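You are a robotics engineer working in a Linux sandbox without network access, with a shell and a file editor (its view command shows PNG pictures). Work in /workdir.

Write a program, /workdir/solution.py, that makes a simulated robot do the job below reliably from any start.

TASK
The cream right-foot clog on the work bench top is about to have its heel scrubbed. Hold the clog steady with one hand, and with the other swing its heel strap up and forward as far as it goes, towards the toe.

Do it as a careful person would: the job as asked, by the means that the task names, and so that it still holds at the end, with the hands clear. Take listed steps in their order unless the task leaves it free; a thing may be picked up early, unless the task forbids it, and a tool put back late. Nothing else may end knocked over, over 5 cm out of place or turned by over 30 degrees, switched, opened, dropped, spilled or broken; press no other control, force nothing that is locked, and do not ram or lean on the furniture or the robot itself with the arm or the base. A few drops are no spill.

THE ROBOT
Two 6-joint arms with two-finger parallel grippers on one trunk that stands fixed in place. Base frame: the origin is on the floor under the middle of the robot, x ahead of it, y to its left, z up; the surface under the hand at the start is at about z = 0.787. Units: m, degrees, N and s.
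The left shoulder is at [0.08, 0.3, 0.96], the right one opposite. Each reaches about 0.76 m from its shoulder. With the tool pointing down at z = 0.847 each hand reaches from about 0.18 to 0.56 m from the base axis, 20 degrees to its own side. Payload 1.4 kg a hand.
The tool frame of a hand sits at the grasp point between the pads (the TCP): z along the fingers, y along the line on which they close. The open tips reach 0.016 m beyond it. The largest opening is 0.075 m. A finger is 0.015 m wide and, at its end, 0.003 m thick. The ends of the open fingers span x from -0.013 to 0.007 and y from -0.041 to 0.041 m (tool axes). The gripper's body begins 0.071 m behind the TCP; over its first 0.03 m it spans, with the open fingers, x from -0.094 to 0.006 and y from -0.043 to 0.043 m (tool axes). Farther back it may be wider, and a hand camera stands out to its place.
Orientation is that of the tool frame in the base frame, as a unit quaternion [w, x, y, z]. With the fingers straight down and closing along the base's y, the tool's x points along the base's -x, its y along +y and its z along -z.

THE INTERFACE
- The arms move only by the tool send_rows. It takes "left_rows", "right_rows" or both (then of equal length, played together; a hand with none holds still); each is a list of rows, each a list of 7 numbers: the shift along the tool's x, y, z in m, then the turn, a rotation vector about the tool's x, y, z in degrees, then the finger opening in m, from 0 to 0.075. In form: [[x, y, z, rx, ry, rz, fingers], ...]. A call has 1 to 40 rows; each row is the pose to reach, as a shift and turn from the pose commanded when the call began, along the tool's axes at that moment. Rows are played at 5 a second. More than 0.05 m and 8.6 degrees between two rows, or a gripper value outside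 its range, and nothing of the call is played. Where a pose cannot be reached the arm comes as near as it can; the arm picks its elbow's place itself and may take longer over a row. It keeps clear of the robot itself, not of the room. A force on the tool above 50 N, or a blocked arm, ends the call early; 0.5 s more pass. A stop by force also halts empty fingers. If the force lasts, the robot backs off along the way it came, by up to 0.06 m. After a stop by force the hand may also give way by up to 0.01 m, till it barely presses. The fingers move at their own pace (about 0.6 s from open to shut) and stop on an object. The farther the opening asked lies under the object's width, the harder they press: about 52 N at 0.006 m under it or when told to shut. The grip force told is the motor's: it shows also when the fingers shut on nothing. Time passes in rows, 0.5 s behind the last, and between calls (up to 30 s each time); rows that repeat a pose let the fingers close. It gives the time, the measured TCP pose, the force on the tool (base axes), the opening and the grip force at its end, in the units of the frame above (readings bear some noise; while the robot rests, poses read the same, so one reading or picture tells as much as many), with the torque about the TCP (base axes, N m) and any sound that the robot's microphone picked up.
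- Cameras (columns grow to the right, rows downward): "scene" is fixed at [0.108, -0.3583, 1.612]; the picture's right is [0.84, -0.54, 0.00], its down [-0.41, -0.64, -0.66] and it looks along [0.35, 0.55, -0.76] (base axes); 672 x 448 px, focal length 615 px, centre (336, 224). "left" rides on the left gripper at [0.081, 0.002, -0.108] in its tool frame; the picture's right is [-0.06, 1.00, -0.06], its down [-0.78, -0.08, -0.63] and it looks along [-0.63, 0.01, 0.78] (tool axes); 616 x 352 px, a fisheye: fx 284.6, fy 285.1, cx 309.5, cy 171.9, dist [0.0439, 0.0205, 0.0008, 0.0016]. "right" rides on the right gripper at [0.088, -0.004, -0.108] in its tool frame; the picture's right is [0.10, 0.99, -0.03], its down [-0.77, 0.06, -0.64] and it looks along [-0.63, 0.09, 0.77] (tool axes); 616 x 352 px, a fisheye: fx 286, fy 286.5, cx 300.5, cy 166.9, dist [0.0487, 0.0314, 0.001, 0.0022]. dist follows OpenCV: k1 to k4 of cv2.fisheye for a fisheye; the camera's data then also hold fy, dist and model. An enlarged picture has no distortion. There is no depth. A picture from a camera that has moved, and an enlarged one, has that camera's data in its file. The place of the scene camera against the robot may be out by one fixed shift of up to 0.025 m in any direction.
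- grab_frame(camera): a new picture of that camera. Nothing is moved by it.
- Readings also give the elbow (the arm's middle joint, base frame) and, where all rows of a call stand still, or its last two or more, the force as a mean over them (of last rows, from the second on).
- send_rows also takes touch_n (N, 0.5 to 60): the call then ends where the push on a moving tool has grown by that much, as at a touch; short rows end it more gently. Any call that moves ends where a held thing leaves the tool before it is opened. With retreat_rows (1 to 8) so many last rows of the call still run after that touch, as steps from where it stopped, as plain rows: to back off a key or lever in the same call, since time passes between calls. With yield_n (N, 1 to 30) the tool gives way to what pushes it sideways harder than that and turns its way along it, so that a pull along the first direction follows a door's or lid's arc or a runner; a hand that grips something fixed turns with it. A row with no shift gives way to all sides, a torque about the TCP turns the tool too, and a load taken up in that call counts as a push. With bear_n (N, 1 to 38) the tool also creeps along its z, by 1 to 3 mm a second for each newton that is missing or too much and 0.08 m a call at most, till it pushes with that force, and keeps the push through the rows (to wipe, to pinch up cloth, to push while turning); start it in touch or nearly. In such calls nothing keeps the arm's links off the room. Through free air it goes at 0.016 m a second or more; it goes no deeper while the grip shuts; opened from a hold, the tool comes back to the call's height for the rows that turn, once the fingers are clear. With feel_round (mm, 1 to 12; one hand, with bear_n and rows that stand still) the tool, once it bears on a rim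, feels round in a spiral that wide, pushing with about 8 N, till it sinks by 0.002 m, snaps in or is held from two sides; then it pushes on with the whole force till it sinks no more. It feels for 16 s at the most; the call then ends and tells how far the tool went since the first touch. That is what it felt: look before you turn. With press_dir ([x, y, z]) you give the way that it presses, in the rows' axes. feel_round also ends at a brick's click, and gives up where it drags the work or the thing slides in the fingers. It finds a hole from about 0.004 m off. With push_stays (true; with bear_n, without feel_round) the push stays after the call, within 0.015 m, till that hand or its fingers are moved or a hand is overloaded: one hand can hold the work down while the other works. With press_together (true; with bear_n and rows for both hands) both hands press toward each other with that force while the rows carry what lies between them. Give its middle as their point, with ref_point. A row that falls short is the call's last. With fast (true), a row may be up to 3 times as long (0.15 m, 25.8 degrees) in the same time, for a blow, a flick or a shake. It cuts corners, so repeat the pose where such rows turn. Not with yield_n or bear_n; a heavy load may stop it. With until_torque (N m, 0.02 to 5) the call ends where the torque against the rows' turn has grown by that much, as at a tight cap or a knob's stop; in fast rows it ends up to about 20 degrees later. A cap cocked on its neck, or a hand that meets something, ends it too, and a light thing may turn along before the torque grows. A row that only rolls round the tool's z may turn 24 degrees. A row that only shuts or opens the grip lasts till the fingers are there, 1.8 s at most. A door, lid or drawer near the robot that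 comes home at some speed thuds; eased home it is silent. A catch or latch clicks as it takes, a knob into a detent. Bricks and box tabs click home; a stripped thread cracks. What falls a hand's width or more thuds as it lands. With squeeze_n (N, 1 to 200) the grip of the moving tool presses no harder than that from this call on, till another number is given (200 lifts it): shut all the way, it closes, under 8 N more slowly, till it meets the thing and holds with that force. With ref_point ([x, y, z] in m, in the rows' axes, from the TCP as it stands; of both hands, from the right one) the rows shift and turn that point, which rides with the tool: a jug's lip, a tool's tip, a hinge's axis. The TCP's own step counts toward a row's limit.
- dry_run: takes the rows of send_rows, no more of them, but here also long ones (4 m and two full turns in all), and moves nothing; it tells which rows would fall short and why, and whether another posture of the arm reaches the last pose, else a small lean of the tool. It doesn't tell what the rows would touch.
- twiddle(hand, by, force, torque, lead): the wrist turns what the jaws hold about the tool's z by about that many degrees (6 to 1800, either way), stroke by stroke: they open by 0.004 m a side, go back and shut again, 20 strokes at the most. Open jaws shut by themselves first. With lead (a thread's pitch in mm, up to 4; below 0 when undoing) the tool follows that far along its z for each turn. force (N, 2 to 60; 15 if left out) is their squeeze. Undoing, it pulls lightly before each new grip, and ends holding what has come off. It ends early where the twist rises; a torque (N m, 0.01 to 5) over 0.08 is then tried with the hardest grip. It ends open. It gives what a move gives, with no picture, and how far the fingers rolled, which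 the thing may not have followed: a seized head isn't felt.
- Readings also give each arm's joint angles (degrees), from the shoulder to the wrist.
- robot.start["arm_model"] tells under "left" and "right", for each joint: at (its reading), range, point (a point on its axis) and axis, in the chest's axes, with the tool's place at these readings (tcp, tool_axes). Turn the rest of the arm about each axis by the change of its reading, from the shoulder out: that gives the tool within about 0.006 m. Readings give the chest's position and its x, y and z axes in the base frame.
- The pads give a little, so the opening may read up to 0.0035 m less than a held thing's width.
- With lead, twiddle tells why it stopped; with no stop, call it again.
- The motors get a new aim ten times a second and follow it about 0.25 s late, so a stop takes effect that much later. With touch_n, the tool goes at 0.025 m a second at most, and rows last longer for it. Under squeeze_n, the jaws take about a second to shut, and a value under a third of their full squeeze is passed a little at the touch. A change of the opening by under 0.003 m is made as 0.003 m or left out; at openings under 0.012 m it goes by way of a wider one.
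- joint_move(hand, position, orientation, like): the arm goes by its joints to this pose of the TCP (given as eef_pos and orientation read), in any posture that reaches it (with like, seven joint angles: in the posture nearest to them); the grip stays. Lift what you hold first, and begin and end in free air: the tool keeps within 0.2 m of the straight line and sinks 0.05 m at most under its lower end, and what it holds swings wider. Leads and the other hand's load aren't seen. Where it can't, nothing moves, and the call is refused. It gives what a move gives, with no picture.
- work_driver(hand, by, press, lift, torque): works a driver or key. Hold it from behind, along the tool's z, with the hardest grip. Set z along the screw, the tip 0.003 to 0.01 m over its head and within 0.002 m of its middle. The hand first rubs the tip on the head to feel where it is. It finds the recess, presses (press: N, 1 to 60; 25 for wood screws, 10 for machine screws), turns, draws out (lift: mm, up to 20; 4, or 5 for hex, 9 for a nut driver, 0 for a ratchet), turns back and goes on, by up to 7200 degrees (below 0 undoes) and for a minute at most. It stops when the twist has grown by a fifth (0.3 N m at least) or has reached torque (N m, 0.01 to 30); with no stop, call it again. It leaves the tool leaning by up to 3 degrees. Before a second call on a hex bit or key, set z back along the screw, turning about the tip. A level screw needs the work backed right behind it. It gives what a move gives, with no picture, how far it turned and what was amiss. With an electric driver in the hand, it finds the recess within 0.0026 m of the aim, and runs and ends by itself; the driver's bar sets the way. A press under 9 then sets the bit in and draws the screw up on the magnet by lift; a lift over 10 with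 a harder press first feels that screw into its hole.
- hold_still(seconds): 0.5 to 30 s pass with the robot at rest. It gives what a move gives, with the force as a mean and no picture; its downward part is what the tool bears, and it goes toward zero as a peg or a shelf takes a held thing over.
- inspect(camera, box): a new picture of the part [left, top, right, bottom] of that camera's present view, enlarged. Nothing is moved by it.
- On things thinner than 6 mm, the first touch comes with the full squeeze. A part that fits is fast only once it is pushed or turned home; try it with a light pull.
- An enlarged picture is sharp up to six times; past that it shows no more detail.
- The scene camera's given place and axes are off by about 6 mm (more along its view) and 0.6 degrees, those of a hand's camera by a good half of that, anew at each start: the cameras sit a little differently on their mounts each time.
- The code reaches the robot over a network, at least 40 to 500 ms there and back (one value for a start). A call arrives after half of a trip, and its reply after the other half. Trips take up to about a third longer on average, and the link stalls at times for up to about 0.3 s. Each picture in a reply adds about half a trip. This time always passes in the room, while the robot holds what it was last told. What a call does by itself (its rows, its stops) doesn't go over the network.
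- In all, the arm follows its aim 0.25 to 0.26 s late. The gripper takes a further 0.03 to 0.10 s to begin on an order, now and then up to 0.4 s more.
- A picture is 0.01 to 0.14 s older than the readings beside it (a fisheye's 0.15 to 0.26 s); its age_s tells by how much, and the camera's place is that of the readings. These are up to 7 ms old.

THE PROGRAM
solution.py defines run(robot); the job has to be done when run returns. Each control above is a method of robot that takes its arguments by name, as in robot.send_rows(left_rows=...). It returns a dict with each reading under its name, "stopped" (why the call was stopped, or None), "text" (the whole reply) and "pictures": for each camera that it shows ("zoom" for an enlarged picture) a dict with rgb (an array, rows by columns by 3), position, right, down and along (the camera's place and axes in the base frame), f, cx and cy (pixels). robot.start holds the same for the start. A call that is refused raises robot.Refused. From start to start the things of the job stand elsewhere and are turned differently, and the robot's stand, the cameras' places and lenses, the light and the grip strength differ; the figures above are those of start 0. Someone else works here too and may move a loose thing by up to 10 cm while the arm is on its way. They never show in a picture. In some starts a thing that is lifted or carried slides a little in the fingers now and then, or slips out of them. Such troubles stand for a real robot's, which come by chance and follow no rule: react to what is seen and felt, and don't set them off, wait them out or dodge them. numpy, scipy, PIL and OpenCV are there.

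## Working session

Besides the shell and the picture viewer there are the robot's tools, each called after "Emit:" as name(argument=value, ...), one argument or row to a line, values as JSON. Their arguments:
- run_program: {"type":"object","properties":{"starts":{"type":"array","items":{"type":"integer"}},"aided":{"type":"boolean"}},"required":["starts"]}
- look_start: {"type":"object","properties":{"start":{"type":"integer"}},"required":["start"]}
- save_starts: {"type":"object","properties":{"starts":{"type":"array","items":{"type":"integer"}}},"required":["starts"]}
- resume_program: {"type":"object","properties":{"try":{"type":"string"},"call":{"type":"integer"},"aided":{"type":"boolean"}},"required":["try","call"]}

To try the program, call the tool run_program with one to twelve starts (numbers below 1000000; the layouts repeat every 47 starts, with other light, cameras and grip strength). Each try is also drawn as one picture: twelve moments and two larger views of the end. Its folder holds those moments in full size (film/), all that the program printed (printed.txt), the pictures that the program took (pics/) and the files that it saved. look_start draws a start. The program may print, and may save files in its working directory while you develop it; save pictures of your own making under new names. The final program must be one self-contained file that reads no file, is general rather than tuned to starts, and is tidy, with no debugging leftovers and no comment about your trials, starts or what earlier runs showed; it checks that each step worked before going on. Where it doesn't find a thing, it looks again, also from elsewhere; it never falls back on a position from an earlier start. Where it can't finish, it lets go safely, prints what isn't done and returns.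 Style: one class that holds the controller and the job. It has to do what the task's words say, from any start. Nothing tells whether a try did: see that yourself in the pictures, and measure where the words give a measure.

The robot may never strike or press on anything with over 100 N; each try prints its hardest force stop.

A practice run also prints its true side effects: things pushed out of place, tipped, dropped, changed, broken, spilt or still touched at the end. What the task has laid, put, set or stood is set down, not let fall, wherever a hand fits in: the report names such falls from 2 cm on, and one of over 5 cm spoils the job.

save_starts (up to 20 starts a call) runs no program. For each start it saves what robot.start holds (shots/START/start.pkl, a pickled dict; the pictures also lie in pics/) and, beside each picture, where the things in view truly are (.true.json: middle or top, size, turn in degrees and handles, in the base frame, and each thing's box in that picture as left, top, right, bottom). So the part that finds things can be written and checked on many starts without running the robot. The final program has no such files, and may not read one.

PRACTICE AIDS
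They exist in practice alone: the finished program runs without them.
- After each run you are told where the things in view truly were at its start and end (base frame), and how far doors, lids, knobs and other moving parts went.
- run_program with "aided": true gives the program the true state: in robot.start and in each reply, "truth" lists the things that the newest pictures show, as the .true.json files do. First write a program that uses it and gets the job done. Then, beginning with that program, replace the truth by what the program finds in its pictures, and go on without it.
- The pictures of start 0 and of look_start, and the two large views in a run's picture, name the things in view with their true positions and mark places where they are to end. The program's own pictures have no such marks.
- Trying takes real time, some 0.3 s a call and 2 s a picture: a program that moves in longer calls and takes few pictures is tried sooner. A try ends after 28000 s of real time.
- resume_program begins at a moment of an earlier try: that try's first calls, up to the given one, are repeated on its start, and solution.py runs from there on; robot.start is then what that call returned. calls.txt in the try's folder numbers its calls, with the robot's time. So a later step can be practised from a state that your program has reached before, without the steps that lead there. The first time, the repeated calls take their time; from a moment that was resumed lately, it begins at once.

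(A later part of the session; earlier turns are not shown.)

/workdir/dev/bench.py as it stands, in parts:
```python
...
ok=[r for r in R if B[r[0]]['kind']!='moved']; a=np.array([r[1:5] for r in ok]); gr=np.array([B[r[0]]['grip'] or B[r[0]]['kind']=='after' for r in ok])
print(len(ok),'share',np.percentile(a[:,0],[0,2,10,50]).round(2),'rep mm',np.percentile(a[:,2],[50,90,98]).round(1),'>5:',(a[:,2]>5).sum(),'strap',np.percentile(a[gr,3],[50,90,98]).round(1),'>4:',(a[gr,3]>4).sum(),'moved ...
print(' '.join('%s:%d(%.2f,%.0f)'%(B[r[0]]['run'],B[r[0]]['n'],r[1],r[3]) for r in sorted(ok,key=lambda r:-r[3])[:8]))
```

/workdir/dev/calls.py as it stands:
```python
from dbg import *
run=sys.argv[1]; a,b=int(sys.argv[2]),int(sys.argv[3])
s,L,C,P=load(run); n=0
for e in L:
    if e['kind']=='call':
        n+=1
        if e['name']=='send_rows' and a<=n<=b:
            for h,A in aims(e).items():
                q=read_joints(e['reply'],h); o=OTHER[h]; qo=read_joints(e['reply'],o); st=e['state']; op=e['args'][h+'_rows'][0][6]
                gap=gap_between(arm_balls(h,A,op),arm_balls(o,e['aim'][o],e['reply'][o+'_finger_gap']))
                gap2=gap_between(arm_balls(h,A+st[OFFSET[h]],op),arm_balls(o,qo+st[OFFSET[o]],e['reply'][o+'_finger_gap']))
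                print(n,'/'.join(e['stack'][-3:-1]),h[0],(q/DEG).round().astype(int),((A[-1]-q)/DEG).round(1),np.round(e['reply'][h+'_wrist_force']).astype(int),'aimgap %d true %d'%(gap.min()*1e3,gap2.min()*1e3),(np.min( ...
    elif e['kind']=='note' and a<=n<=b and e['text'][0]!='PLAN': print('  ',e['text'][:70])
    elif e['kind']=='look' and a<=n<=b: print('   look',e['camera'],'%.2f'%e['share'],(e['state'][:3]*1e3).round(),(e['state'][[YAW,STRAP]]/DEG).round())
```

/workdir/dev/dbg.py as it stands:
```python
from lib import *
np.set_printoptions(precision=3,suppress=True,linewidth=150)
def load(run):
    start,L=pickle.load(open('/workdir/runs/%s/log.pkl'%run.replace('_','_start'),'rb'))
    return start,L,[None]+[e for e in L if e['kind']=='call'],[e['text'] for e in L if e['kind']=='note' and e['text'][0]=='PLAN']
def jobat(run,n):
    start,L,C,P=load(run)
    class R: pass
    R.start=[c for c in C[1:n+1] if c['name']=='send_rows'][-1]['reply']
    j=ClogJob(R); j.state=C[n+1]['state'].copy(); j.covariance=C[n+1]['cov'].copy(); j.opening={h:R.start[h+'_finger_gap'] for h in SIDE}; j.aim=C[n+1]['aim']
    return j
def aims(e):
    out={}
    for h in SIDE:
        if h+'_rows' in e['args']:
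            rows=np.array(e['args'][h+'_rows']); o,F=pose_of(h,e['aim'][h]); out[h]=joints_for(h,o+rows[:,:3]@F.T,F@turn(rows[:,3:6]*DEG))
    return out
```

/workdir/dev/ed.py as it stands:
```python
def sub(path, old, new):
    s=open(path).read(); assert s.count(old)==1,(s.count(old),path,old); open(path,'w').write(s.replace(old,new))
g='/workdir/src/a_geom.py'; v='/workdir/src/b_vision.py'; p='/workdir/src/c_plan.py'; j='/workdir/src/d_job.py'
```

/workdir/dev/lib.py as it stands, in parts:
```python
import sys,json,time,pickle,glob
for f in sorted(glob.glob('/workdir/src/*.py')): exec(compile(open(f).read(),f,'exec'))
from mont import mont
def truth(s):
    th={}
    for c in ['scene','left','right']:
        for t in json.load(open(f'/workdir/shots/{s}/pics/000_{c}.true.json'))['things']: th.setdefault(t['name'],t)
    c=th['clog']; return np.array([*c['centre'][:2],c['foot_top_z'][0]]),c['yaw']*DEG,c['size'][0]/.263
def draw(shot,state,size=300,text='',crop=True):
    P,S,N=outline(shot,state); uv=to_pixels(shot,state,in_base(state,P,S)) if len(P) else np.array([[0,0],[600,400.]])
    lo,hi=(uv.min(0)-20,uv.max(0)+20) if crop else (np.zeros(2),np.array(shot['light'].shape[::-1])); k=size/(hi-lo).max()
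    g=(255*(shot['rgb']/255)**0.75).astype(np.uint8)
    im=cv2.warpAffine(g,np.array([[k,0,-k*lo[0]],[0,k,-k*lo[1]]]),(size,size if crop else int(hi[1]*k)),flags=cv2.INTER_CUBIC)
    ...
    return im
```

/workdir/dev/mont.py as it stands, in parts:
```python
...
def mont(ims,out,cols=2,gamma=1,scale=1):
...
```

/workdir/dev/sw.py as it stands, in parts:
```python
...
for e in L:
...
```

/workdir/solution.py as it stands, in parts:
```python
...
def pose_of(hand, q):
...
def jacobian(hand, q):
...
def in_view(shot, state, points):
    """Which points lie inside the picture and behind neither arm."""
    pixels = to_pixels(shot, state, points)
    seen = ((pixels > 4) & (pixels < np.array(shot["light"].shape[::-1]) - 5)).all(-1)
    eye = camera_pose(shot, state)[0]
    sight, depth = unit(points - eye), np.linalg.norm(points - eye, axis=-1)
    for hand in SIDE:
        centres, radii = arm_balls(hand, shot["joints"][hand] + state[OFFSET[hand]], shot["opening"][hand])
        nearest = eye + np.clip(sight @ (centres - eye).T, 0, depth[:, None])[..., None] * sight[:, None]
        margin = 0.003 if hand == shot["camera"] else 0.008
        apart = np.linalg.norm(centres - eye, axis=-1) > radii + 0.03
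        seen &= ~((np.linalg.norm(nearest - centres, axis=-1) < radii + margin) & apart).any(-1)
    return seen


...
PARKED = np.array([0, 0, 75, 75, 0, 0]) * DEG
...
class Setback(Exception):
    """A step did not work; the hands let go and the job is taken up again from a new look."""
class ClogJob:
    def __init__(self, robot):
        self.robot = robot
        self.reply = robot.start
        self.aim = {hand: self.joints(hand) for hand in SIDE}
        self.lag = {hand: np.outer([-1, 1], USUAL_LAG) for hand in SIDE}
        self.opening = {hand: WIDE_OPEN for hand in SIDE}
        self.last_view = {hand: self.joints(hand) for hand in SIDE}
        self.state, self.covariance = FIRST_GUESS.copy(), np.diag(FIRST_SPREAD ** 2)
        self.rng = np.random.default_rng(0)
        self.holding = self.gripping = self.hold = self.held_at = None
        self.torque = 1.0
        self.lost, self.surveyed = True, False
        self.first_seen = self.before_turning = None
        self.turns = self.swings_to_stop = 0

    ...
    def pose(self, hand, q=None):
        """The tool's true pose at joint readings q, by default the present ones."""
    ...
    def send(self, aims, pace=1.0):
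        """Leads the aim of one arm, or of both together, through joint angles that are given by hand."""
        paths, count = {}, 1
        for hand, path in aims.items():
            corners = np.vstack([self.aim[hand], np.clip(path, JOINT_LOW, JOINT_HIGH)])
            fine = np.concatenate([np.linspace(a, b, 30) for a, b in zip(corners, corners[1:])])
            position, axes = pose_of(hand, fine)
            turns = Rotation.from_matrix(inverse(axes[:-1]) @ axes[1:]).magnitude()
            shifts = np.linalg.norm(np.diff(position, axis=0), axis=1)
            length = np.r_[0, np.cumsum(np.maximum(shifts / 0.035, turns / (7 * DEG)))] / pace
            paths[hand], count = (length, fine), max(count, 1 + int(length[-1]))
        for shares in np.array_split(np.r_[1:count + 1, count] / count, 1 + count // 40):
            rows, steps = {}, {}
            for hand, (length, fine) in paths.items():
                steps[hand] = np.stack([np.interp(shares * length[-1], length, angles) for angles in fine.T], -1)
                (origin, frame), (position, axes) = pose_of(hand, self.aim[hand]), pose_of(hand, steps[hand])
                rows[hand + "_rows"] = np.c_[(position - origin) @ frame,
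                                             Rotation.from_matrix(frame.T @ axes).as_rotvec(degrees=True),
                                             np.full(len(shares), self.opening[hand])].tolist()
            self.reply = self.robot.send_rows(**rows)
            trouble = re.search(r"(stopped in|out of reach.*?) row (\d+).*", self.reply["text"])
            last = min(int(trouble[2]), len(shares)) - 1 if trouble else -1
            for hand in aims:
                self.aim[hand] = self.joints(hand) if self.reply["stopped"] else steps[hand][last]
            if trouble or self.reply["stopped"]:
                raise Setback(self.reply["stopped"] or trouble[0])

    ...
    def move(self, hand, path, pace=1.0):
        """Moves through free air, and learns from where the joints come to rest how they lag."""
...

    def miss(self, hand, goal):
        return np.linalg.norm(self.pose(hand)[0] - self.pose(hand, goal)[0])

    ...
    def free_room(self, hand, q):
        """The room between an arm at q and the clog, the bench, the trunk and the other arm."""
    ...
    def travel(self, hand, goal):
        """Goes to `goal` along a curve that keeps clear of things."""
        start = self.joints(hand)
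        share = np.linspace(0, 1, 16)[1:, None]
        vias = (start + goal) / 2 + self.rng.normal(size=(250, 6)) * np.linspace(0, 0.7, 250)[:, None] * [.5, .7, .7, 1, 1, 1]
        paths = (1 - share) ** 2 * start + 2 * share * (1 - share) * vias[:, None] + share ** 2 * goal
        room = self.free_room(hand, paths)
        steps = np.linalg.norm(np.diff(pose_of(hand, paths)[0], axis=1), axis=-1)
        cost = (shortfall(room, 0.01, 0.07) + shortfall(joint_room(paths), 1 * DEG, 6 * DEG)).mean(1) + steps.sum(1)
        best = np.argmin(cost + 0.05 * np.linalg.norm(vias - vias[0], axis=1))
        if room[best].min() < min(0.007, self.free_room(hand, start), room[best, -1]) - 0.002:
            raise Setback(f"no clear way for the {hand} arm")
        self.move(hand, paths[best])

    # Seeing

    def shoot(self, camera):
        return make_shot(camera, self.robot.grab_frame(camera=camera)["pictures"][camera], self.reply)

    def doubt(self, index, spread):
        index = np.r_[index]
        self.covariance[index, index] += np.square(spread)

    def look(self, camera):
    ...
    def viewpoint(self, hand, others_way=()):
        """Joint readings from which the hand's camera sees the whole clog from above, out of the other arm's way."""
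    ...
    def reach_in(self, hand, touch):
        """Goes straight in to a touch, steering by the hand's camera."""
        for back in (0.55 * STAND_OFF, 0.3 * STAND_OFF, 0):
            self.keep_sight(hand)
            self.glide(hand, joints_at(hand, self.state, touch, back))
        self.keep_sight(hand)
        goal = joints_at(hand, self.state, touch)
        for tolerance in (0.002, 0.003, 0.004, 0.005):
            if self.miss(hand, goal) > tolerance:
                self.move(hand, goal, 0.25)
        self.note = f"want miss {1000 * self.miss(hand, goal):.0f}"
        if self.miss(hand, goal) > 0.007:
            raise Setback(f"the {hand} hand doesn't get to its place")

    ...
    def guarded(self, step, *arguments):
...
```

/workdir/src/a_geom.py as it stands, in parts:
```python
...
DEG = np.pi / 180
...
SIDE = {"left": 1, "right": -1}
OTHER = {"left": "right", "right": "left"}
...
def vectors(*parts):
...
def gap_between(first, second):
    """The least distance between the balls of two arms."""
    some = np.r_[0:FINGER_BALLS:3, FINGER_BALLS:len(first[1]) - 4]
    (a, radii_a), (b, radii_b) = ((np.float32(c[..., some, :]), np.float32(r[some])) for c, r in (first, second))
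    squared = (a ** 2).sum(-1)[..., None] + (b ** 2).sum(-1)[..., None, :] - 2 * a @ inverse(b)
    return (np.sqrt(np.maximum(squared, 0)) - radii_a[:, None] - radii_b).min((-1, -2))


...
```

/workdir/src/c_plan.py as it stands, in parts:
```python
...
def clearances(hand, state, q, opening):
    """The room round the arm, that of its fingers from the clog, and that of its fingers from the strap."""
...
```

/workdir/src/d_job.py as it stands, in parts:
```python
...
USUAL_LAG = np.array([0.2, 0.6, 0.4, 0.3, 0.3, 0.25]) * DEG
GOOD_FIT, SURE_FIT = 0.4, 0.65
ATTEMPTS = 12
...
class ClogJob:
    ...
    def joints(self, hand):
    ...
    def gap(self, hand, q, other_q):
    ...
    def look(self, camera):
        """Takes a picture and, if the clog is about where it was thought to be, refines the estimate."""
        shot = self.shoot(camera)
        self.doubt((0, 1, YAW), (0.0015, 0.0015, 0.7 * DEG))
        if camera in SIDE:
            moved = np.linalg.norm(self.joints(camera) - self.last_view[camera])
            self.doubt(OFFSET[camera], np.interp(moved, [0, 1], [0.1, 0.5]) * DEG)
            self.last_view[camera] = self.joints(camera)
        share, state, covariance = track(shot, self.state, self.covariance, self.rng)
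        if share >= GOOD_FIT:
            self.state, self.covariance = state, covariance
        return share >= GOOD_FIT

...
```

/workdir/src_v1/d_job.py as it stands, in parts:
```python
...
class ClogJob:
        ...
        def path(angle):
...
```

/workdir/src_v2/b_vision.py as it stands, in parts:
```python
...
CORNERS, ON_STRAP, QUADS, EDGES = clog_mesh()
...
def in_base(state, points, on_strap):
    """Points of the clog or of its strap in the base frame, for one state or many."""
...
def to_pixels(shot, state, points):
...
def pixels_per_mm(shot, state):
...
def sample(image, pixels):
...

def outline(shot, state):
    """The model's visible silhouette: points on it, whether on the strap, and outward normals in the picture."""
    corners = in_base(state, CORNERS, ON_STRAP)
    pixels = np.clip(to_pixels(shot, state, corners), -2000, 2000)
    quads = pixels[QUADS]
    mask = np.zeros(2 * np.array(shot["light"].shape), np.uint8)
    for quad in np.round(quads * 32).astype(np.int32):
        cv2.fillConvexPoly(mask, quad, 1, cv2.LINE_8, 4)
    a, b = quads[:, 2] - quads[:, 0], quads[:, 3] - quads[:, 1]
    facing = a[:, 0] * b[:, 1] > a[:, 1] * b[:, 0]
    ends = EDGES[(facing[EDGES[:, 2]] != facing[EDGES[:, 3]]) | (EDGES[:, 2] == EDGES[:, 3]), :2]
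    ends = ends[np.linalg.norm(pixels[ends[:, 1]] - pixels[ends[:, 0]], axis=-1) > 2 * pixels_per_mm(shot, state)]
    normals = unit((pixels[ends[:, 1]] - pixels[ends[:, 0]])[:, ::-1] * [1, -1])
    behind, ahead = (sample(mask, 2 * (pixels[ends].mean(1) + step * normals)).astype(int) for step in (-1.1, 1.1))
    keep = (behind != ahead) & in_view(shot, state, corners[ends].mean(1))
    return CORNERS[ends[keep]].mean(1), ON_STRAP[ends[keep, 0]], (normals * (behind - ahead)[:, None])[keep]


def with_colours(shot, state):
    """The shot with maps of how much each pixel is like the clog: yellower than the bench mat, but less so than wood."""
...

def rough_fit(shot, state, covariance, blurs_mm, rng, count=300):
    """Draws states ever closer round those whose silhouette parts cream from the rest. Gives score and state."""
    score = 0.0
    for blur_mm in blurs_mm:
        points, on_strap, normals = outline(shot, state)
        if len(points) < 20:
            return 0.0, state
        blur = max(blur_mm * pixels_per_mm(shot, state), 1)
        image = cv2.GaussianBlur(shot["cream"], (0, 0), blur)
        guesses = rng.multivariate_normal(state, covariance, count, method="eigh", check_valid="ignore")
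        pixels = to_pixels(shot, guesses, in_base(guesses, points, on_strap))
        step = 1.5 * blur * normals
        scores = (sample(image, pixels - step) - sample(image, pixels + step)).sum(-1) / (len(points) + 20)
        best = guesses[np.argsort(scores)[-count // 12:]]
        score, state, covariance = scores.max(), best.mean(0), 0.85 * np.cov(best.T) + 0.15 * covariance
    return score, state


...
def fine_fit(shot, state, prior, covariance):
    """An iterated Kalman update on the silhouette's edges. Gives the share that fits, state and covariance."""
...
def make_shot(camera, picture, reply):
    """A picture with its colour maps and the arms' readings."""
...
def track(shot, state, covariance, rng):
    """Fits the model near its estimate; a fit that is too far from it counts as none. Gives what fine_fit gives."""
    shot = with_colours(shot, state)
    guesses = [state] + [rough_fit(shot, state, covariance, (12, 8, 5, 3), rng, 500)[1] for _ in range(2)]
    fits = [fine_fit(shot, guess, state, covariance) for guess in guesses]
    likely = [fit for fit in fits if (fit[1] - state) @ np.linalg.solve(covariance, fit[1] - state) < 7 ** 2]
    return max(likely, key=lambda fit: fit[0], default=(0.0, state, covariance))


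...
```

```bash
cd /workdir/dev && cat > v1.py <<'E'
import os
PAR=dict(soft=8,fine=2.5,band=70,mix=.2,keep=0.,sy=1.,sl=1.,prior=3,red=0); PAR.update(eval('dict(%s)'%os.environ.get('PAR','')))
def silhouette(shot, state):
    quads = np.clip(to_pixels(shot, state, in_base(state, CORNERS, ON_STRAP)), -2000, 2000)[QUADS]
    mask = np.zeros(2 * np.array(shot["light"].shape), np.uint8)
    for quad in np.round(quads * 32).astype(np.int32):
        cv2.fillConvexPoly(mask, quad, 1, cv2.LINE_8, 4)
    return mask
def learned(shot, state, blur_mm):
    mask = np.ascontiguousarray(silhouette(shot, state)[::2, ::2])
    depth = (cv2.distanceTransform(mask, cv2.DIST_L2, 3) - cv2.distanceTransform(1 - mask, cv2.DIST_L2, 3)) / pixels_per_mm(shot, state)
    cell = np.stack([np.clip((shot["yellow"] + 0.4) / 0.015, 0, 99), np.clip((shot["light"] - 1.7) / 0.1, 0, 39)], -1)
    near = depth > -PAR['band']
    inside = 0.5 + 0.5 * np.tanh(depth[near] / blur_mm)
    counts = [ndimage.gaussian_filter(np.histogram2d(*cell[near].T[::-1], (40, 100), ((-.5, 39.5), (-.5, 99.5)), weights=w)[0], (PAR['sl'],PAR['sy'])) for w in (inside, None)]
    like = (sample(counts[0], cell) + PAR['prior'] * shot["cream"]) / (sample(counts[1], cell) + PAR['prior'])
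    return {**shot, "cream": like.astype(np.float32), "tint": PAR['mix'] * like + PAR['keep']*shot['tint']}
def track(shot, state, covariance, rng):
    shot = with_colours(shot, state)
    rough = learned(shot, state, PAR['soft'])
    guesses = [state] + [rough_fit(s, state, covariance, (12, 8, 5, 3), rng, 500)[1] for s in (rough, rough, shot)]
    fits = [fine_fit(rough, guess, state, covariance) for guess in guesses]
    likely = [fit for fit in fits if (fit[1] - state) @ np.linalg.solve(covariance, fit[1] - state) < 7 ** 2]
    best = max(likely, key=lambda fit: fit[0], default=(0.0, state, covariance))
    if PAR['fine'] and best[0]: best = fine_fit(learned(shot, best[1], PAR['fine']), best[1], state, covariance)
    return best
E
export OMP_NUM_THREADS=1 OPENBLAS_NUM_THREADS=1; python3 bench.py v1.py; PAR="keep=.5,mix=.15" python3 bench.py v1.py;  PAR="fine=0" python3 bench.py v1.py
```

```text
146 share [0.42 0.58 0.65 0.82] rep mm [ 1.4  5.7 16.3] >5: 18 strap [1.4 2.8 4.4] >4: 4 moved [0.63 0.88 0.89 0.98] 74s
020_3:5(0.42,109) 020_3:201(0.87,19) 027_7:11(0.74,16) 028_32:182(0.63,16) 020_9:67(0.73,12) 028_26:35(0.61,11) 027_21:21(0.85,10) 027_21:61(0.64,10)
146 share [0.42 0.54 0.62 0.81] rep mm [ 1.3  7.7 22.2] >5: 23 strap [1.4 3.1 6.3] >4: 6 moved [0.6  0.89 0.9  1.  ] 77s
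020_3:5(0.45,115) 028_32:197(0.42,48) 028_36:6(0.67,34) 027_21:21(0.74,21) 020_3:201(0.84,19) 027_7:43(0.71,15) 027_24:19(0.73,14) 028_32:182(0.50,12)
146 share [0.4  0.51 0.63 0.8 ] rep mm [ 1.9  6.7 18.5] >5: 24 strap [1.5 3.  8.1] >4: 6 moved [0.59 0.85 0.89 0.95] 64s
020_3:5(0.40,95) 027_21:61(0.63,25) 020_3:201(0.82,20) 028_32:182(0.52,18) 028_32:145(0.42,15) 020_9:67(0.65,15) 028_35:27(0.71,12) 027_7:11(0.71,11)
```

```bash
cd /workdir/dev && cat > bshow.py <<'E'
from lib import *
B=pickle.load(open('bench.pkl','rb')); R=pickle.load(open('bench_out.pkl','rb')); ims=[]
print([(B[r[0]]['run'],B[r[0]]['n'],round(r[2],2)) for r in R if B[r[0]]['kind']=='moved'])
for r in sorted([r for r in R if B[r[0]]['kind']!='moved' and (B[r[0]]['run'],B[r[0]]['n'])!=('020_3',5)],key=lambda r:-r[3])[:9]:
    b=B[r[0]]; shot=make_shot(b['camera'],b['picture'],b['reply']); im=draw(shot,r[5],400,'%s %d %.2f %.0f'%(b['run'],b['n'],r[1],r[3]),False)[:230].copy()
    P,S,N=outline(shot,r[6])
    for p in to_pixels(shot,r[6],in_base(r[6],P,S)): cv2.circle(im,tuple(np.round(p*400/616).astype(int).tolist()),1,(0,80,255),-1)
    ims.append(im)
mont(ims,'../pics/m.png',3)
E
export OMP_NUM_THREADS=1 OPENBLAS_NUM_THREADS=1; python3 bench.py v1.py >/dev/null; python3 bshow.py | sed 's/np.float64//g'
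```

```text
[('020_15', 9, (0.38)), ('020_17', 9, (0.63)), ('020_3', 47, (0.23)), ('020_3', 78, (0.89)), ('020_3', 142, (0.88)), ('027_18', 50, (0.98)), ('027_23', 8, (0.16)), ('027_3', 45, (0.18)), ('028_26', 15, (0.17)), ('028_27', 67, (0.44)), ('028_29', 11, (0.41)), ('028_36', 12, (0.47))]
```

View /workdir/pics/m.png

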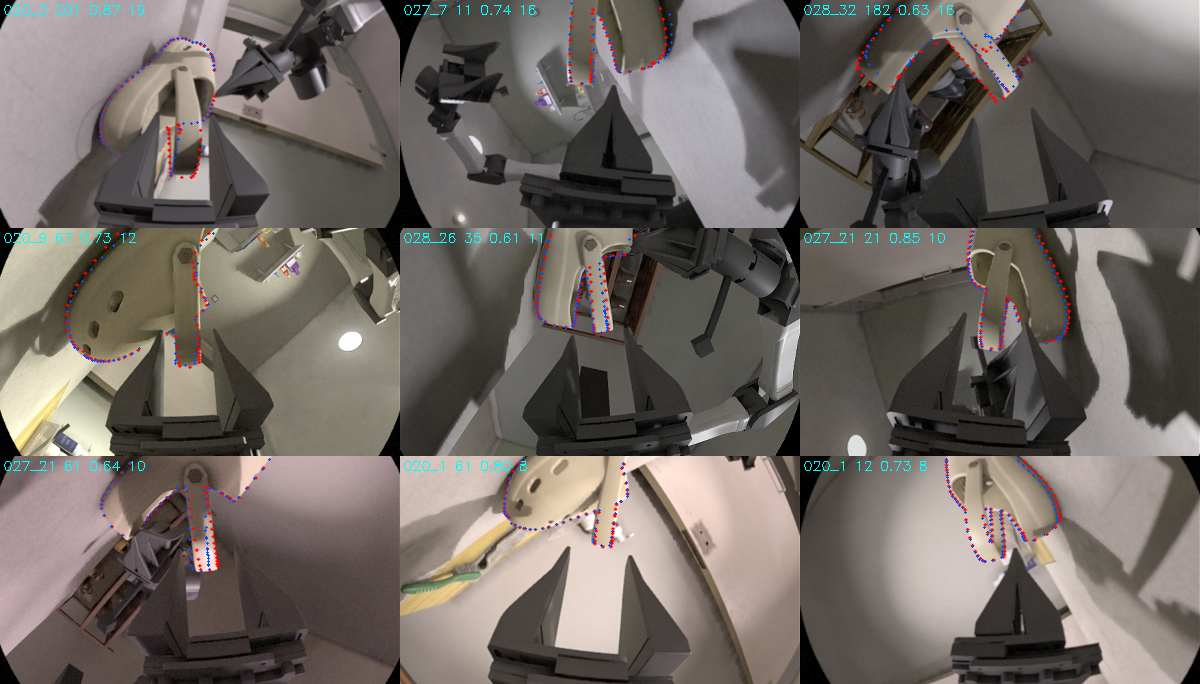

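```bash
cd /workdir/dev; export OMP_NUM_THREADS=1 OPENBLAS_NUM_THREADS=1; sed -i "s/\[-4:\].round(2)/[-7:-3].round(2)/" bench.py; for P in "sy=1.5,sl=2" "prior=15" "soft=14" "mix=.14" "band=35" "fine=5"; do echo -n "$P: "; PAR=$P python3 bench.py v1.py | head -1; done
```

```text
sy=1.5,sl=2: 146 share [0.41 0.56 0.63 0.81] rep mm [ 1.4  4.8 17. ] >5: 13 strap [1.4 2.8 5.2] >4: 5 moved [0.41 0.42 0.46 0.6 ] 77s
prior=15: 146 share [0.4  0.52 0.64 0.82] rep mm [ 1.4  5.2 24.9] >5: 16 strap [1.3 2.4 4.5] >4: 3 moved [0.36 0.42 0.5  0.59] 78s
soft=14: 146 share [0.41 0.55 0.67 0.83] rep mm [ 1.4  6.  16.7] >5: 19 strap [1.3 2.8 4.5] >4: 4 moved [0.41 0.44 0.48 0.63] 78s
mix=.14: 146 share [0.4  0.54 0.64 0.81] rep mm [ 1.5  6.3 19.6] >5: 21 strap [1.4 2.8 5.3] >4: 5 moved [0.41 0.41 0.41 0.59] 78s
band=35: 146 share [0.33 0.51 0.64 0.81] rep mm [ 1.7  6.4 19.3] >5: 20 strap [1.5 3.  6.1] >4: 5 moved [0.38 0.42 0.42 0.61] 79s
fine=5: 146 share [0.45 0.56 0.64 0.81] rep mm [ 1.4  5.6 16. ] >5: 18 strap [1.4 2.6 4.6] >4: 4 moved [0.41 0.43 0.49 0.62] 78s
```

```bash
cd /workdir/dev; python3 - <<'E'
from ed import *
sub(v,'''def outline(shot, state):
    """The model's visible silhouette: points on it, whether on the strap, and outward normals in the picture."""
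    corners = in_base(state, CORNERS, ON_STRAP)
    pixels = np.clip(to_pixels(shot, state, corners), -2000, 2000)
    quads = pixels[QUADS]
    mask = np.zeros(2 * np.array(shot["light"].shape), np.uint8)
    for quad in np.round(quads * 32).astype(np.int32):
        cv2.fillConvexPoly(mask, quad, 1, cv2.LINE_8, 4)
''','''def silhouette(shot, state):
    """The model's corners in the base frame and in the picture, and its mask at twice the picture's size."""
    corners = in_base(state, CORNERS, ON_STRAP)
    pixels = np.clip(to_pixels(shot, state, corners), -2000, 2000)
    mask = np.zeros(2 * np.array(shot["light"].shape), np.uint8)
    for quad in np.round(pixels[QUADS] * 32).astype(np.int32):
        cv2.fillConvexPoly(mask, quad, 1, cv2.LINE_8, 4)
    return corners, pixels, mask


def outline(shot, state):
    """The model's visible outline: points on it, whether on the strap, and outward normals in the picture."""
    corners, pixels, mask = silhouette(shot, state)
    quads = pixels[QUADS]
''')
sub(v,'''def rough_fit(''','''def with_learned_colours(shot, state, doubt_mm):
    """The shot with those maps learned from it: how often each colour lies inside the model rather than round it."""
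    mask = silhouette(shot, state)[2][::2, ::2].copy()
    depth_mm = (cv2.distanceTransform(mask, cv2.DIST_L2, 3)
                - cv2.distanceTransform(1 - mask, cv2.DIST_L2, 3)) / pixels_per_mm(shot, state)
    near = depth_mm > -80
    cells = vectors(np.clip((shot["yellow"] + 0.4) / 0.015, 0, 99), np.clip((shot["light"] - 1.7) / 0.1, 0, 39))
    inside, everywhere = (ndimage.gaussian_filter(np.histogram2d(*cells[near].T[::-1] + 0.5, (40, 100), ((0, 40), (0, 100)),
                                                                 weights=weights)[0], (2, 1.5))
                          for weights in (0.5 + 0.5 * np.tanh(depth_mm[near] / doubt_mm), None))
    cream = (sample(inside, cells) + 5 * shot["cream"]) / (sample(everywhere, cells) + 5)
    return {**shot, "tint": 0.2 * cream, "cream": cream.astype(np.float32)}


def rough_fit(''')
sub(v,'''    guesses = [state] + [rough_fit(shot, state, covariance, (12, 8, 5, 3), rng, 500)[1] for _ in range(2)]
    fits = [fine_fit(shot, guess, state, covariance) for guess in guesses]
    likely = [fit for fit in fits if (fit[1] - state) @ np.linalg.solve(covariance, fit[1] - state) < 7 ** 2]
    return max(likely, key=lambda fit: fit[0], default=(0.0, state, covariance))
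''','''    learned = with_learned_colours(shot, state, 10)
    guesses = [rough_fit(maps, state, covariance, (12, 8, 5, 3), rng, 500)[1] for maps in (shot, learned, learned)]
    fits = [fine_fit(learned, guess, state, covariance) for guess in (state, *guesses)]
    likely = [fit for fit in fits if (fit[1] - state) @ np.linalg.solve(covariance, fit[1] - state) < 7 ** 2]
    if not likely:
        return 0.0, state, covariance
    guess = max(likely, key=lambda fit: fit[0])[1]
    return fine_fit(with_learned_colours(shot, guess, 4), guess, state, covariance)
''')
sub(j,'GOOD_FIT, SURE_FIT = 0.4,','GOOD_FIT, SURE_FIT = 0.5,')
sub(j,'[0.1, 0.5]) * DEG','[0.1, 0.7]) * DEG')
sub(g,'FINGER_BALLS:len(first[1]) - 4]','FINGER_BALLS:len(first[1]) - 1]')
E
python3 sw.py 028_32 209 219; python3 calls.py 028_32 219 224; cat > /tmp/q.py <<'E'
import sys; sys.path.insert(0,'/workdir/dev')
from dbg import *
j=jobat('028_32',223)
for h in SIDE: print(h,j.gap(h,j.joints(h),j.joints(OTHER[h])),clearances(h,j.state,j.joints(h),j.opening[h]))
E
python3 /tmp/q.py
```

```text
209 set_fingers s86 t2 (518 -342 21) r F[1 0 0] M[-0.1 0.5 0.1] g17
210 swing s86 t2 (518 -341 21) l F[ -3 -2 -12] M[-0.1 -0.9 0. ] g0 r F[ 5 -2 1] M[-0.1 0.8 0.2] g17 | 74 now 75 torque 1.2 holder 7
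211 swing s92 t1 (518 -341 21) l F[ -7  3 -12] M[-0. -0.9 -0.1] g0 r F[11 -2 1] M[-0.3 1.6 0.2] g17 | 81 now 82 torque 2.5 holder 9
212 swing s99 t0 (518 -342 21) l F[ -6  6 -11] M[ 0. -0.8 -0.4] g0 r F[10 -2 2] M[-0.1 1.7 0.4] g16 | 89 now 89 torque 2.4 holder 9
213 swing s106 t0 (518 -342 21) l F[ -7  4 -11] M[-0.1 -0.8 -0.3] g0 r F[10 -3 0] M[-0.1 1.4 0.5] g17 | 96 now 97 torque 2.4 holder 9
214 swing s114 t0 (518 -342 21) l F[ -6  5 -11] M[-0.1 -0.9 -0.4] g0 r F[10 -3 0] M[0.2 1.4 0.4] g17 | 103 now 104 torque 2.3 holder 9
215 swing s121 t0 (518 -342 21) l F[ -6  3 -12] M[-0.1 -0.9 -0.3] g0 r F[10 -2 -2] M[0.4 1.4 0.4] g17 | 111 now 112 torque 2.3 holder 9
216 swing s128 t0 (518 -342 21) l F[ -5  3 -12] M[-0.2 -1. -0.3] g0 r F[ 8 -3 -3] M[0.6 1.4 0.2] g17 | 118 now 119 torque 2.2 holder 9
217 release_strap s128 t0 (518 -342 21) l F[ 0 -1 -4] M[ 0.1 -0.2 0.1] g0 r F[-5 2 -1] M[ 0.  0.3 -0. ] g17
218 set_fingers s128 t0 (518 -342 21) r F[-2 1 -1] M[-0. -0.1 0.1] g42
219 move s128 t0 (526 -341 21) r F[2 0 1] M[0. 0. 0.1] g42
219 release_strap/back_off r [  0  69  16  88  -6 -90] [ 0.3  0.7 -2.5  0.1  0.4 -0.7] [-2  0 -1] aimgap 71 true 62 [35 27 -4]
   look right 0.78 [ 535. -324.  764.] [ 19. 108.]
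221 stand_before/travel r [ 16  74   9  87 -49  52] [  3.5 -54.2  98.9 -60.7  -3.3   1.4] [5 3 3] aimgap 19 true -17 [35 69 43]
   SETBACK stopped in row 24 (right hand): the arm was blocked (upper arm
222 guarded l [-62  83  40 -17 -18  76] [ 0.2 -0.4  0.8 -0.4 -0.3  0.2] [-2  3  1] aimgap 0 true 34 [-22  -3  54]
   SETBACK out of reach, approached as far as the arm can: row 1 (row 1: 
223 survey/travel l [-62  83  40 -17 -18  76] [  24.   -57.7   50.7   39.5  -10.  -116. ] [0 3 0] aimgap -16 true 19 [10 -2 50]
   SETBACK out of reach, approached as far as the arm can: row 1 (row 1: 
224 survey/travel l [-62  83  40 -17 -18  76] [  24.1  -42.5   26.3   51.9  -17.1 -111.7] [-1  2  0] aimgap -32 true 4 [24  2 55]
   SETBACK out of reach, approached as far as the arm can: row 1 (row 1: 
   SETBACK no clear way for the left arm
   SETBACK no clear way for the left arm
   SETBACK no clear way for the left arm
   SETBACK no clear way for the left arm
left 0.033266515 (np.float64(0.039075070279769655), np.float64(0.0060324132499254566), np.float64(0.05689881169189201))
right 0.033266515 (np.float64(0.06374273806675512), np.float64(0.0805223111888501), np.float64(0.05694046511517626))
```

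```bash
cd /workdir/dev; python3 calls.py 027_18 66 110 | grep ' r \[' | cut -c1-100 | head -9; python3 - <<'E'
from dbg import *
s,L,C,P=load('027_18'); print([l for l in C[66]['reply']['text'].split('\n') if 'reach' in l or 'command' in l], C[66]['reply']['stopped'])
E
```

```text
66 stand_before/travel r [ 50  30  87  72 -30 -80] [ 4.7  3.3  1.4  0.3 -4.8 -6.1] [1 0 2] aimgap 20
71 survey/travel r [-12  12 110  68  36  14] [ 3.3  3.3 -5.7  3.5 -3.  -0.7] [0 1 1] aimgap 69 true 
83 stand_before/travel r [ 38  29  78  77 -24  77] [ 2.5  3.2 -2.4  1.6 -2.9 -2. ] [-3 -4 -1] aimgap
85 reach_in/glide r [ 38  32  81  71 -26  77] [ 2.3  2.6 -0.8  0.5 -3.  -2.5] [0 0 2] aimgap 70 true
87 reach_in/glide r [ 37  32  85  66 -26  74] [ 2.2  2.5 -1.   0.7 -2.9 -2.9] [0 1 2] aimgap 67 true
89 reach_in/glide r [ 35  33  88  61 -26  72] [ 2.1  2.5 -0.7  0.5 -3.  -2.8] [1 0 2] aimgap 67 true
91 grip_strap/reach_in r [ 35  33  88  61 -27  72] [ 2.2  1.  -1.3  0.9 -2.6 -2.7] [ 5  3 -1] aimgap
92 attempt/grip_strap r [ 35  33  88  60 -26  72] [ 2.1  1.  -1.3  1.2 -3.  -2.6] [4 3 0] aimgap 72 
93 guarded/attempt r [ 35  32  89  60 -26  72] [ 1.6 -0.3 -1.6  3.6 -3.  -1.7] [ 5  6 -2] aimgap 74 
['right hand out of reach, approached as far as the arm can: row 22 (row 22: the arm would meet the other arm; short by 0.011 m and 6.0 degrees)'] None
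```

```bash
cd /workdir/dev; python3 - <<'E'
from ed import *
sub(j,'''                self.aim[hand] = self.joints(hand) if self.reply["stopped"] else steps[hand][last]
''','''                let_go = self.reply["stopped"] or trouble and hand not in (self.holding, self.gripping)
                self.aim[hand] = self.joints(hand) if let_go else steps[hand][last]
''')
sub(j,'''    def miss(self''','''    def trim(self, hand, goal):
        """Takes out a small miss with the wrist alone, since the large joints stick and then jump."""
        q = self.joints(hand)
        wrist, error = jacobian(hand, q)[:3, 3:], pose_of(hand, goal)[0] - pose_of(hand, q)[0]
        q[3:] += np.linalg.solve(wrist.T @ wrist + 0.04 ** 2 * np.eye(3), wrist.T @ error)
        self.move(hand, q, 0.25)

    def miss(self''')
sub(j,'''        for tolerance in (0.002, 0.003, 0.004, 0.005):
            if self.miss(hand, goal) > tolerance:
                self.move(hand, goal, 0.25)
''','''        for correct, tolerance in ((self.glide, 0.005), (self.glide, 0.008), (self.trim, 0.0015), (self.trim, 0.003)):
            if self.miss(hand, goal) > tolerance:
                correct(hand, goal)
''')
sub(j,'''        if room[best].min() < min(0.007, self.free_room(hand, start), room[best, -1]) - 0.002:
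            raise Setback(f"no clear way for the {hand} arm")
        self.move(hand, paths[best])
''','''        if room[best].min() < min(0.007, self.free_room(hand, start), room[best, -1]) - 0.002 * (1 + self.refusals[hand]):
            self.refusals[hand] += 1
            raise Setback(f"no clear way for the {hand} arm")
        self.refusals[hand] = 0
        try:
            self.move(hand, paths[best])
        except Setback:
            reached = np.linalg.norm(paths[best] - self.joints(hand), axis=1).argmin()
            self.move(hand, np.vstack([start, paths[best, :reached]])[::-1])
            raise
''')
sub(j,'''        self.last_view = {''','''        self.refusals = {hand: 0 for hand in SIDE}
        self.last_view = {''')
sub(j,'''        for hand in SIDE:
            self.travel(hand, self.viewpoint(hand))
''','''        for hand in self.upper_hand_first():
            self.travel(hand, self.viewpoint(hand))
''')
sub(j,'''        for hand in SIDE:
            self.travel(hand, np.r_[SIDE[hand] * swivel, PARKED[1:]])
''','''        for hand in 3 * self.upper_hand_first():
            goal = np.r_[SIDE[hand] * swivel, PARKED[1:]]
            if self.miss(hand, goal) > 0.05:
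                self.guarded(self.travel, hand, goal)
''')
sub(j,'''    # Seeing
''','''    def upper_hand_first(self):
        """The order in which the arms get out of each other's way; one that has found no way waits for the other."""
        return sorted(SIDE, key=lambda hand: (self.refusals[hand], -self.pose(hand)[0][2]))

    # Seeing
''')
E
cd .. && cat src/*.py dev/wrap.py > solution.py && python3 -c "import solution"
```

```text
(no output)
```

Emit:
run_program(
  starts=[32,25,38,39,40,41,42,43,44,45,46,48],
  aided=true,
)

```text
start 32: the program ran to its end; ended at 164 s after 88 calls; force stops 0; side effects: none; picture: runs/029_start32/film.png
truly, at the start (base frame, m): clog middle [0.514, -0.333, 0.801], turned 24.0 degrees; right heel strap middle [0.444, -0.365, 0.828], turned to 22.0 degrees (shut 8.0, open 135.0); brush drawer middle [0.499, 0.326, 0.641], slid to 0.0 (shut 0.0, open 0.33)
truly, at the end (base frame, m): clog middle [0.513, -0.332, 0.801], turned 25.0 degrees; right heel strap middle [0.53, -0.326, 0.847], turned to 135.0 degrees (shut 8.0, open 135.0)
truly, parts that move: right heel strap turns from 8 (shut) to 135 (open) degrees: 22 at the start, 22 to 135 on the way, 135 at the end; brush drawer slides from 0 (shut) to 330 (open) mm: 0 at the start, 0 to 0 on the way, 0 at the end; polish drawer slides from 0 (shut) to 330 (open) mm: 0 at the start, 0 to 0 on the way, 0 at the end
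The heel strap is right forward.

start 25: the program ran to its end; ended at 202 s after 114 calls; force stops 0; side effects: none; picture: runs/029_start25/film.png
truly, at the start (base frame, m): clog middle [0.462, -0.017, 0.711], turned -47.0 degrees; right heel strap middle [0.41, 0.036, 0.737], turned to 22.0 degrees (shut 8.0, open 135.0); brush drawer middle [0.573, 0.308, 0.566], slid to 0.0 (shut 0.0, open 0.321)
truly, at the end (base frame, m): clog middle [0.535, 0.049, 0.711], turned -39.0 degrees; right heel strap middle [0.547, 0.037, 0.755], turned to 135.0 degrees (shut 8.0, open 135.0)
truly, parts that move: right heel strap turns from 8 (shut) to 135 (open) degrees: 22 at the start, 21.1 to 135 on the way, 135 at the end; brush drawer slides from 0 (shut) to 321 (open) mm: 0 at the start, 0 to 0 on the way, 0 at the end; polish drawer slides from 0 (shut) to 321 (open) mm: 0 at the start, 0 to 0 on the way, 0 at the end
Setback: the clog isn't seen where it was
Setback: out of reach, approached as far as the arm can: row 2 (row 2: the arm would meet the other arm; short by 0.001 m and 4.0 degrees)
Setback: out of reach, approached as far as the arm can: row 1 (row 1: the arm can't take that pose from this posture; short by 0.0 m and 3.0 degrees)
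The heel strap is right forward.

start 38: the program ran to its end; ended at 170 s after 92 calls; force stops 0; side effects: none; picture: runs/029_start38/film.png
truly, at the start (base frame, m): clog middle [0.55, -0.067, 0.706], turned -150.0 degrees; right heel strap middle [0.615, -0.027, 0.732], turned to 22.0 degrees (shut 8.0, open 135.0)
truly, at the end (base frame, m): clog middle [0.553, -0.065, 0.706], turned -150.0 degrees; right heel strap middle [0.537, -0.072, 0.751], turned to 135.0 degrees (shut 8.0, open 135.0)
truly, parts that move: right heel strap turns from 8 (shut) to 135 (open) degrees: 22 at the start, 22 to 135 on the way, 135 at the end; polish drawer slides from 0 (shut) to 331 (open) mm: 0 at the start, 0 to 0 on the way, 0 at the end; brush drawer slides from 0 (shut) to 331 (open) mm: 60.3 at the start, 60.3 to 60.3 on the way, 60.3 at the end
The heel strap is right forward.

start 39: the program ran to its end; ended at 248 s after 155 calls; force stops 0; side effects: none; picture: runs/029_start39/film.png
truly, at the start (base frame, m): clog middle [0.545, -0.131, 0.744], turned 166.0 degrees; right heel strap middle [0.617, -0.147, 0.769], turned to 22.0 degrees (shut 8.0, open 135.0); polish drawer middle [0.567, -0.249, 0.591], slid to 0.0 (shut 0.0, open 0.316)
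truly, at the end (base frame, m): clog middle [0.548, -0.125, 0.744], turned 164.0 degrees; right heel strap middle [0.532, -0.119, 0.787], turned to 135.0 degrees (shut 8.0, open 135.0)
truly, parts that move: right heel strap turns from 8 (shut) to 135 (open) degrees: 22 at the start, 22 to 135 on the way, 135 at the end; polish drawer slides from 0 (shut) to 316 (open) mm: 0 at the start, 0 to 0 on the way, 0 at the end; brush drawer slides from 0 (shut) to 316 (open) mm: 44.4 at the start, 44.4 to 44.4 on the way, 44.4 at the end
Setback: the clog isn't seen where it was
Setback: the left hand doesn't get to its place
The heel strap is right forward.

start 40: the program ran to its end; ended at 664 s after 342 calls; force stops 0; side effects: none; picture: runs/029_start40/film.png
truly, at the start (base frame, m): clog middle [0.563, 0.044, 0.785], turned 164.0 degrees; right heel strap middle [0.638, 0.025, 0.811], turned to 22.0 degrees (shut 8.0, open 135.0)
truly, at the end (base frame, m): clog middle [0.593, 0.073, 0.785], turned 165.0 degrees; right heel strap middle [0.577, 0.079, 0.83], turned to 135.0 degrees (shut 8.0, open 135.0)
truly, parts that move: right heel strap turns from 8 (shut) to 135 (open) degrees: 22 at the start, 22 to 135 on the way, 135 at the end; polish drawer slides from 0 (shut) to 331 (open) mm: 0 at the start, 0 to 0 on the way, 0 at the end; brush drawer slides from 0 (shut) to 331 (open) mm: 0 at the start, 0 to 0 on the way, 0 at the end; flip lid turns from 0 (shut) to 175 (open) degrees: 172 at the start, 172 to 172 on the way, 172 at the end
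Setback: stopped in row 3 (left hand): the arm was blocked; the commanded pose is now the measured one
Setback: the left hand doesn't get to its place
Setback: out of reach, approached as far as the arm can: row 2 (row 2: the arm can't take that pose from this posture; short by 0.007 m and 0.0 degrees)
Setback: the clog isn't seen where it was
Setback: stopped in row 4 (left hand): the arm was blocked; the commanded pose is now the measured one
Setback: the clog isn't seen where it was
Setback: the left hand doesn't get to its place
Setback: the left hand doesn't get to its place
Not done: the heel strap isn't seen to be right forward.

start 41: the program ran to its end; ended at 130 s after 89 calls; force stops 0; side effects: none; picture: runs/029_start41/film.png
truly, at the start (base frame, m): clog middle [0.401, 0.07, 0.85], turned -57.0 degrees; right heel strap middle [0.353, 0.138, 0.878], turned to 22.0 degrees (shut 8.0, open 135.0); brush drawer middle [0.519, 0.352, 0.679], slid to 0.0536 (shut 0.0, open 0.358)
truly, at the end (base frame, m): clog middle [0.402, 0.072, 0.85], turned -56.0 degrees; right heel strap middle [0.411, 0.055, 0.899], turned to 135.0 degrees (shut 8.0, open 135.0)
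truly, parts that move: right heel strap turns from 8 (shut) to 135 (open) degrees: 22 at the start, 22 to 135 on the way, 135 at the end; brush drawer slides from 0 (shut) to 358 (open) mm: 53.6 at the start, 53.6 to 53.6 on the way, 53.6 at the end; polish drawer slides from 0 (shut) to 358 (open) mm: 0 at the start, 0 to 0 on the way, 0 at the end
The heel strap is right forward.

start 42: the program ran to its end; ended at 332 s after 181 calls; force stops 0; side effects: none; picture: runs/029_start42/film.png
truly, at the start (base frame, m): clog middle [0.694, -0.008, 0.769], turned 37.0 degrees; right heel strap middle [0.63, -0.059, 0.797], turned to 22.0 degrees (shut 8.0, open 135.0)
truly, at the end (base frame, m): clog middle [0.63, 0.048, 0.769], turned 43.0 degrees; right heel strap middle [0.645, 0.06, 0.818], turned to 135.0 degrees (shut 8.0, open 135.0)
truly, parts that move: right heel strap turns from 8 (shut) to 135 (open) degrees: 22 at the start, 21.1 to 135 on the way, 135 at the end; polish drawer slides from 0 (shut) to 355 (open) mm: 0 at the start, 0 to 0 on the way, 0 at the end
Setback: the clog isn't seen where it was
Setback: the clog isn't held steady
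The heel strap is right forward.

start 43: the program ran to its end; ended at 151 s after 90 calls; force stops 0; side effects: none; picture: runs/029_start43/film.png
truly, at the start (base frame, m): clog middle [0.535, -0.163, 0.769], turned 43.0 degrees; right heel strap middle [0.481, -0.217, 0.795], turned to 22.0 degrees (shut 8.0, open 135.0)
truly, at the end (base frame, m): clog middle [0.534, -0.163, 0.769], turned 44.0 degrees; right heel strap middle [0.548, -0.152, 0.814], turned to 135.0 degrees (shut 8.0, open 135.0)
truly, parts that move: right heel strap turns from 8 (shut) to 135 (open) degrees: 22 at the start, 22 to 135 on the way, 135 at the end; polish drawer slides from 0 (shut) to 327 (open) mm: 0 at the start, 0 to 0 on the way, 0 at the end
The heel strap is right forward.

start 44: the program ran to its end; ended at 194 s after 103 calls; force stops 0; side effects: none; picture: runs/029_start44/film.png
truly, at the start (base frame, m): clog middle [0.394, -0.154, 0.758], turned -75.0 degrees; right heel strap middle [0.373, -0.081, 0.784], turned to 22.0 degrees (shut 8.0, open 135.0)
truly, at the end (base frame, m): clog middle [0.441, -0.222, 0.758], turned -76.0 degrees; right heel strap middle [0.443, -0.239, 0.803], turned to 135.0 degrees (shut 8.0, open 135.0)
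truly, parts that move: right heel strap turns from 8 (shut) to 135 (open) degrees: 22 at the start, 22 to 135 on the way, 135 at the end; polish drawer slides from 0 (shut) to 327 (open) mm: 0 at the start, 0 to 0 on the way, 0 at the end; brush drawer slides from 0 (shut) to 327 (open) mm: 0 at the start, 0 to 0 on the way, 0 at the end
Setback: the clog isn't seen where it was
Setback: out of reach, approached as far as the arm can: row 8 (row 8: the arm would meet the robot's body; short by 0.014 m and 1.0 degrees)
The heel strap is right forward.

start 45: the program ran to its end; ended at 150 s after 90 calls; force stops 0; side effects: none; picture: runs/029_start45/film.png
truly, at the start (base frame, m): clog middle [0.556, -0.146, 0.731], turned -109.0 degrees; right heel strap middle [0.579, -0.073, 0.757], turned to 22.0 degrees (shut 8.0, open 135.0)
truly, at the end (base frame, m): clog middle [0.556, -0.145, 0.731], turned -109.0 degrees; right heel strap middle [0.549, -0.161, 0.776], turned to 135.0 degrees (shut 8.0, open 135.0)
truly, parts that move: right heel strap turns from 8 (shut) to 135 (open) degrees: 22 at the start, 21.9 to 135 on the way, 135 at the end
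The heel strap is right forward.

start 46: the program ran to its end; ended at 164 s after 91 calls; force stops 0; side effects: none; picture: runs/029_start46/film.png
truly, at the start (base frame, m): clog middle [0.43, -0.062, 0.846], turned -138.0 degrees; right heel strap middle [0.491, -0.005, 0.875], turned to 22.0 degrees (shut 8.0, open 135.0)
truly, at the end (base frame, m): clog middle [0.432, -0.057, 0.846], turned -137.0 degrees; right heel strap middle [0.417, -0.069, 0.896], turned to 135.0 degrees (shut 8.0, open 135.0)
truly, parts that move: right heel strap turns from 8 (shut) to 135 (open) degrees: 22 at the start, 21.6 to 135 on the way, 135 at the end; polish drawer slides from 0 (shut) to 358 (open) mm: 0 at the start, 0 to 0 on the way, 0 at the end; brush drawer slides from 0 (shut) to 358 (open) mm: 0 at the start, 0 to 0 on the way, 0 at the end
The heel strap is right forward.

start 48: the program ran to its end; ended at 123 s after 72 calls; force stops 0; side effects: none; picture: runs/029_start48/film.png
truly, at the start (base frame, m): clog middle [0.756, -0.116, 0.778], turned -71.0 degrees; right heel strap middle [0.73, -0.047, 0.803], turned to 22.0 degrees (shut 8.0, open 135.0); polish drawer middle [0.573, -0.221, 0.623], slid to 0.0 (shut 0.0, open 0.318)
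truly, at the end (base frame, m): clog middle [0.76, -0.112, 0.778], turned -67.0 degrees; right heel strap middle [0.765, -0.128, 0.822], turned to 135.0 degrees (shut 8.0, open 135.0)
truly, parts that move: right heel strap turns from 8 (shut) to 135 (open) degrees: 22 at the start, 22 to 135 on the way, 135 at the end; polish drawer slides from 0 (shut) to 318 (open) mm: 0 at the start, 0 to 0 on the way, 0 at the end; brush drawer slides from 0 (shut) to 318 (open) mm: 0 at the start, 0 to 0 on the way, 0 at the end; flip lid turns from 0 (shut) to 175 (open) degrees: 172 at the start, 172 to 172 on the way, 172 at the end
The heel strap is right forward.
```

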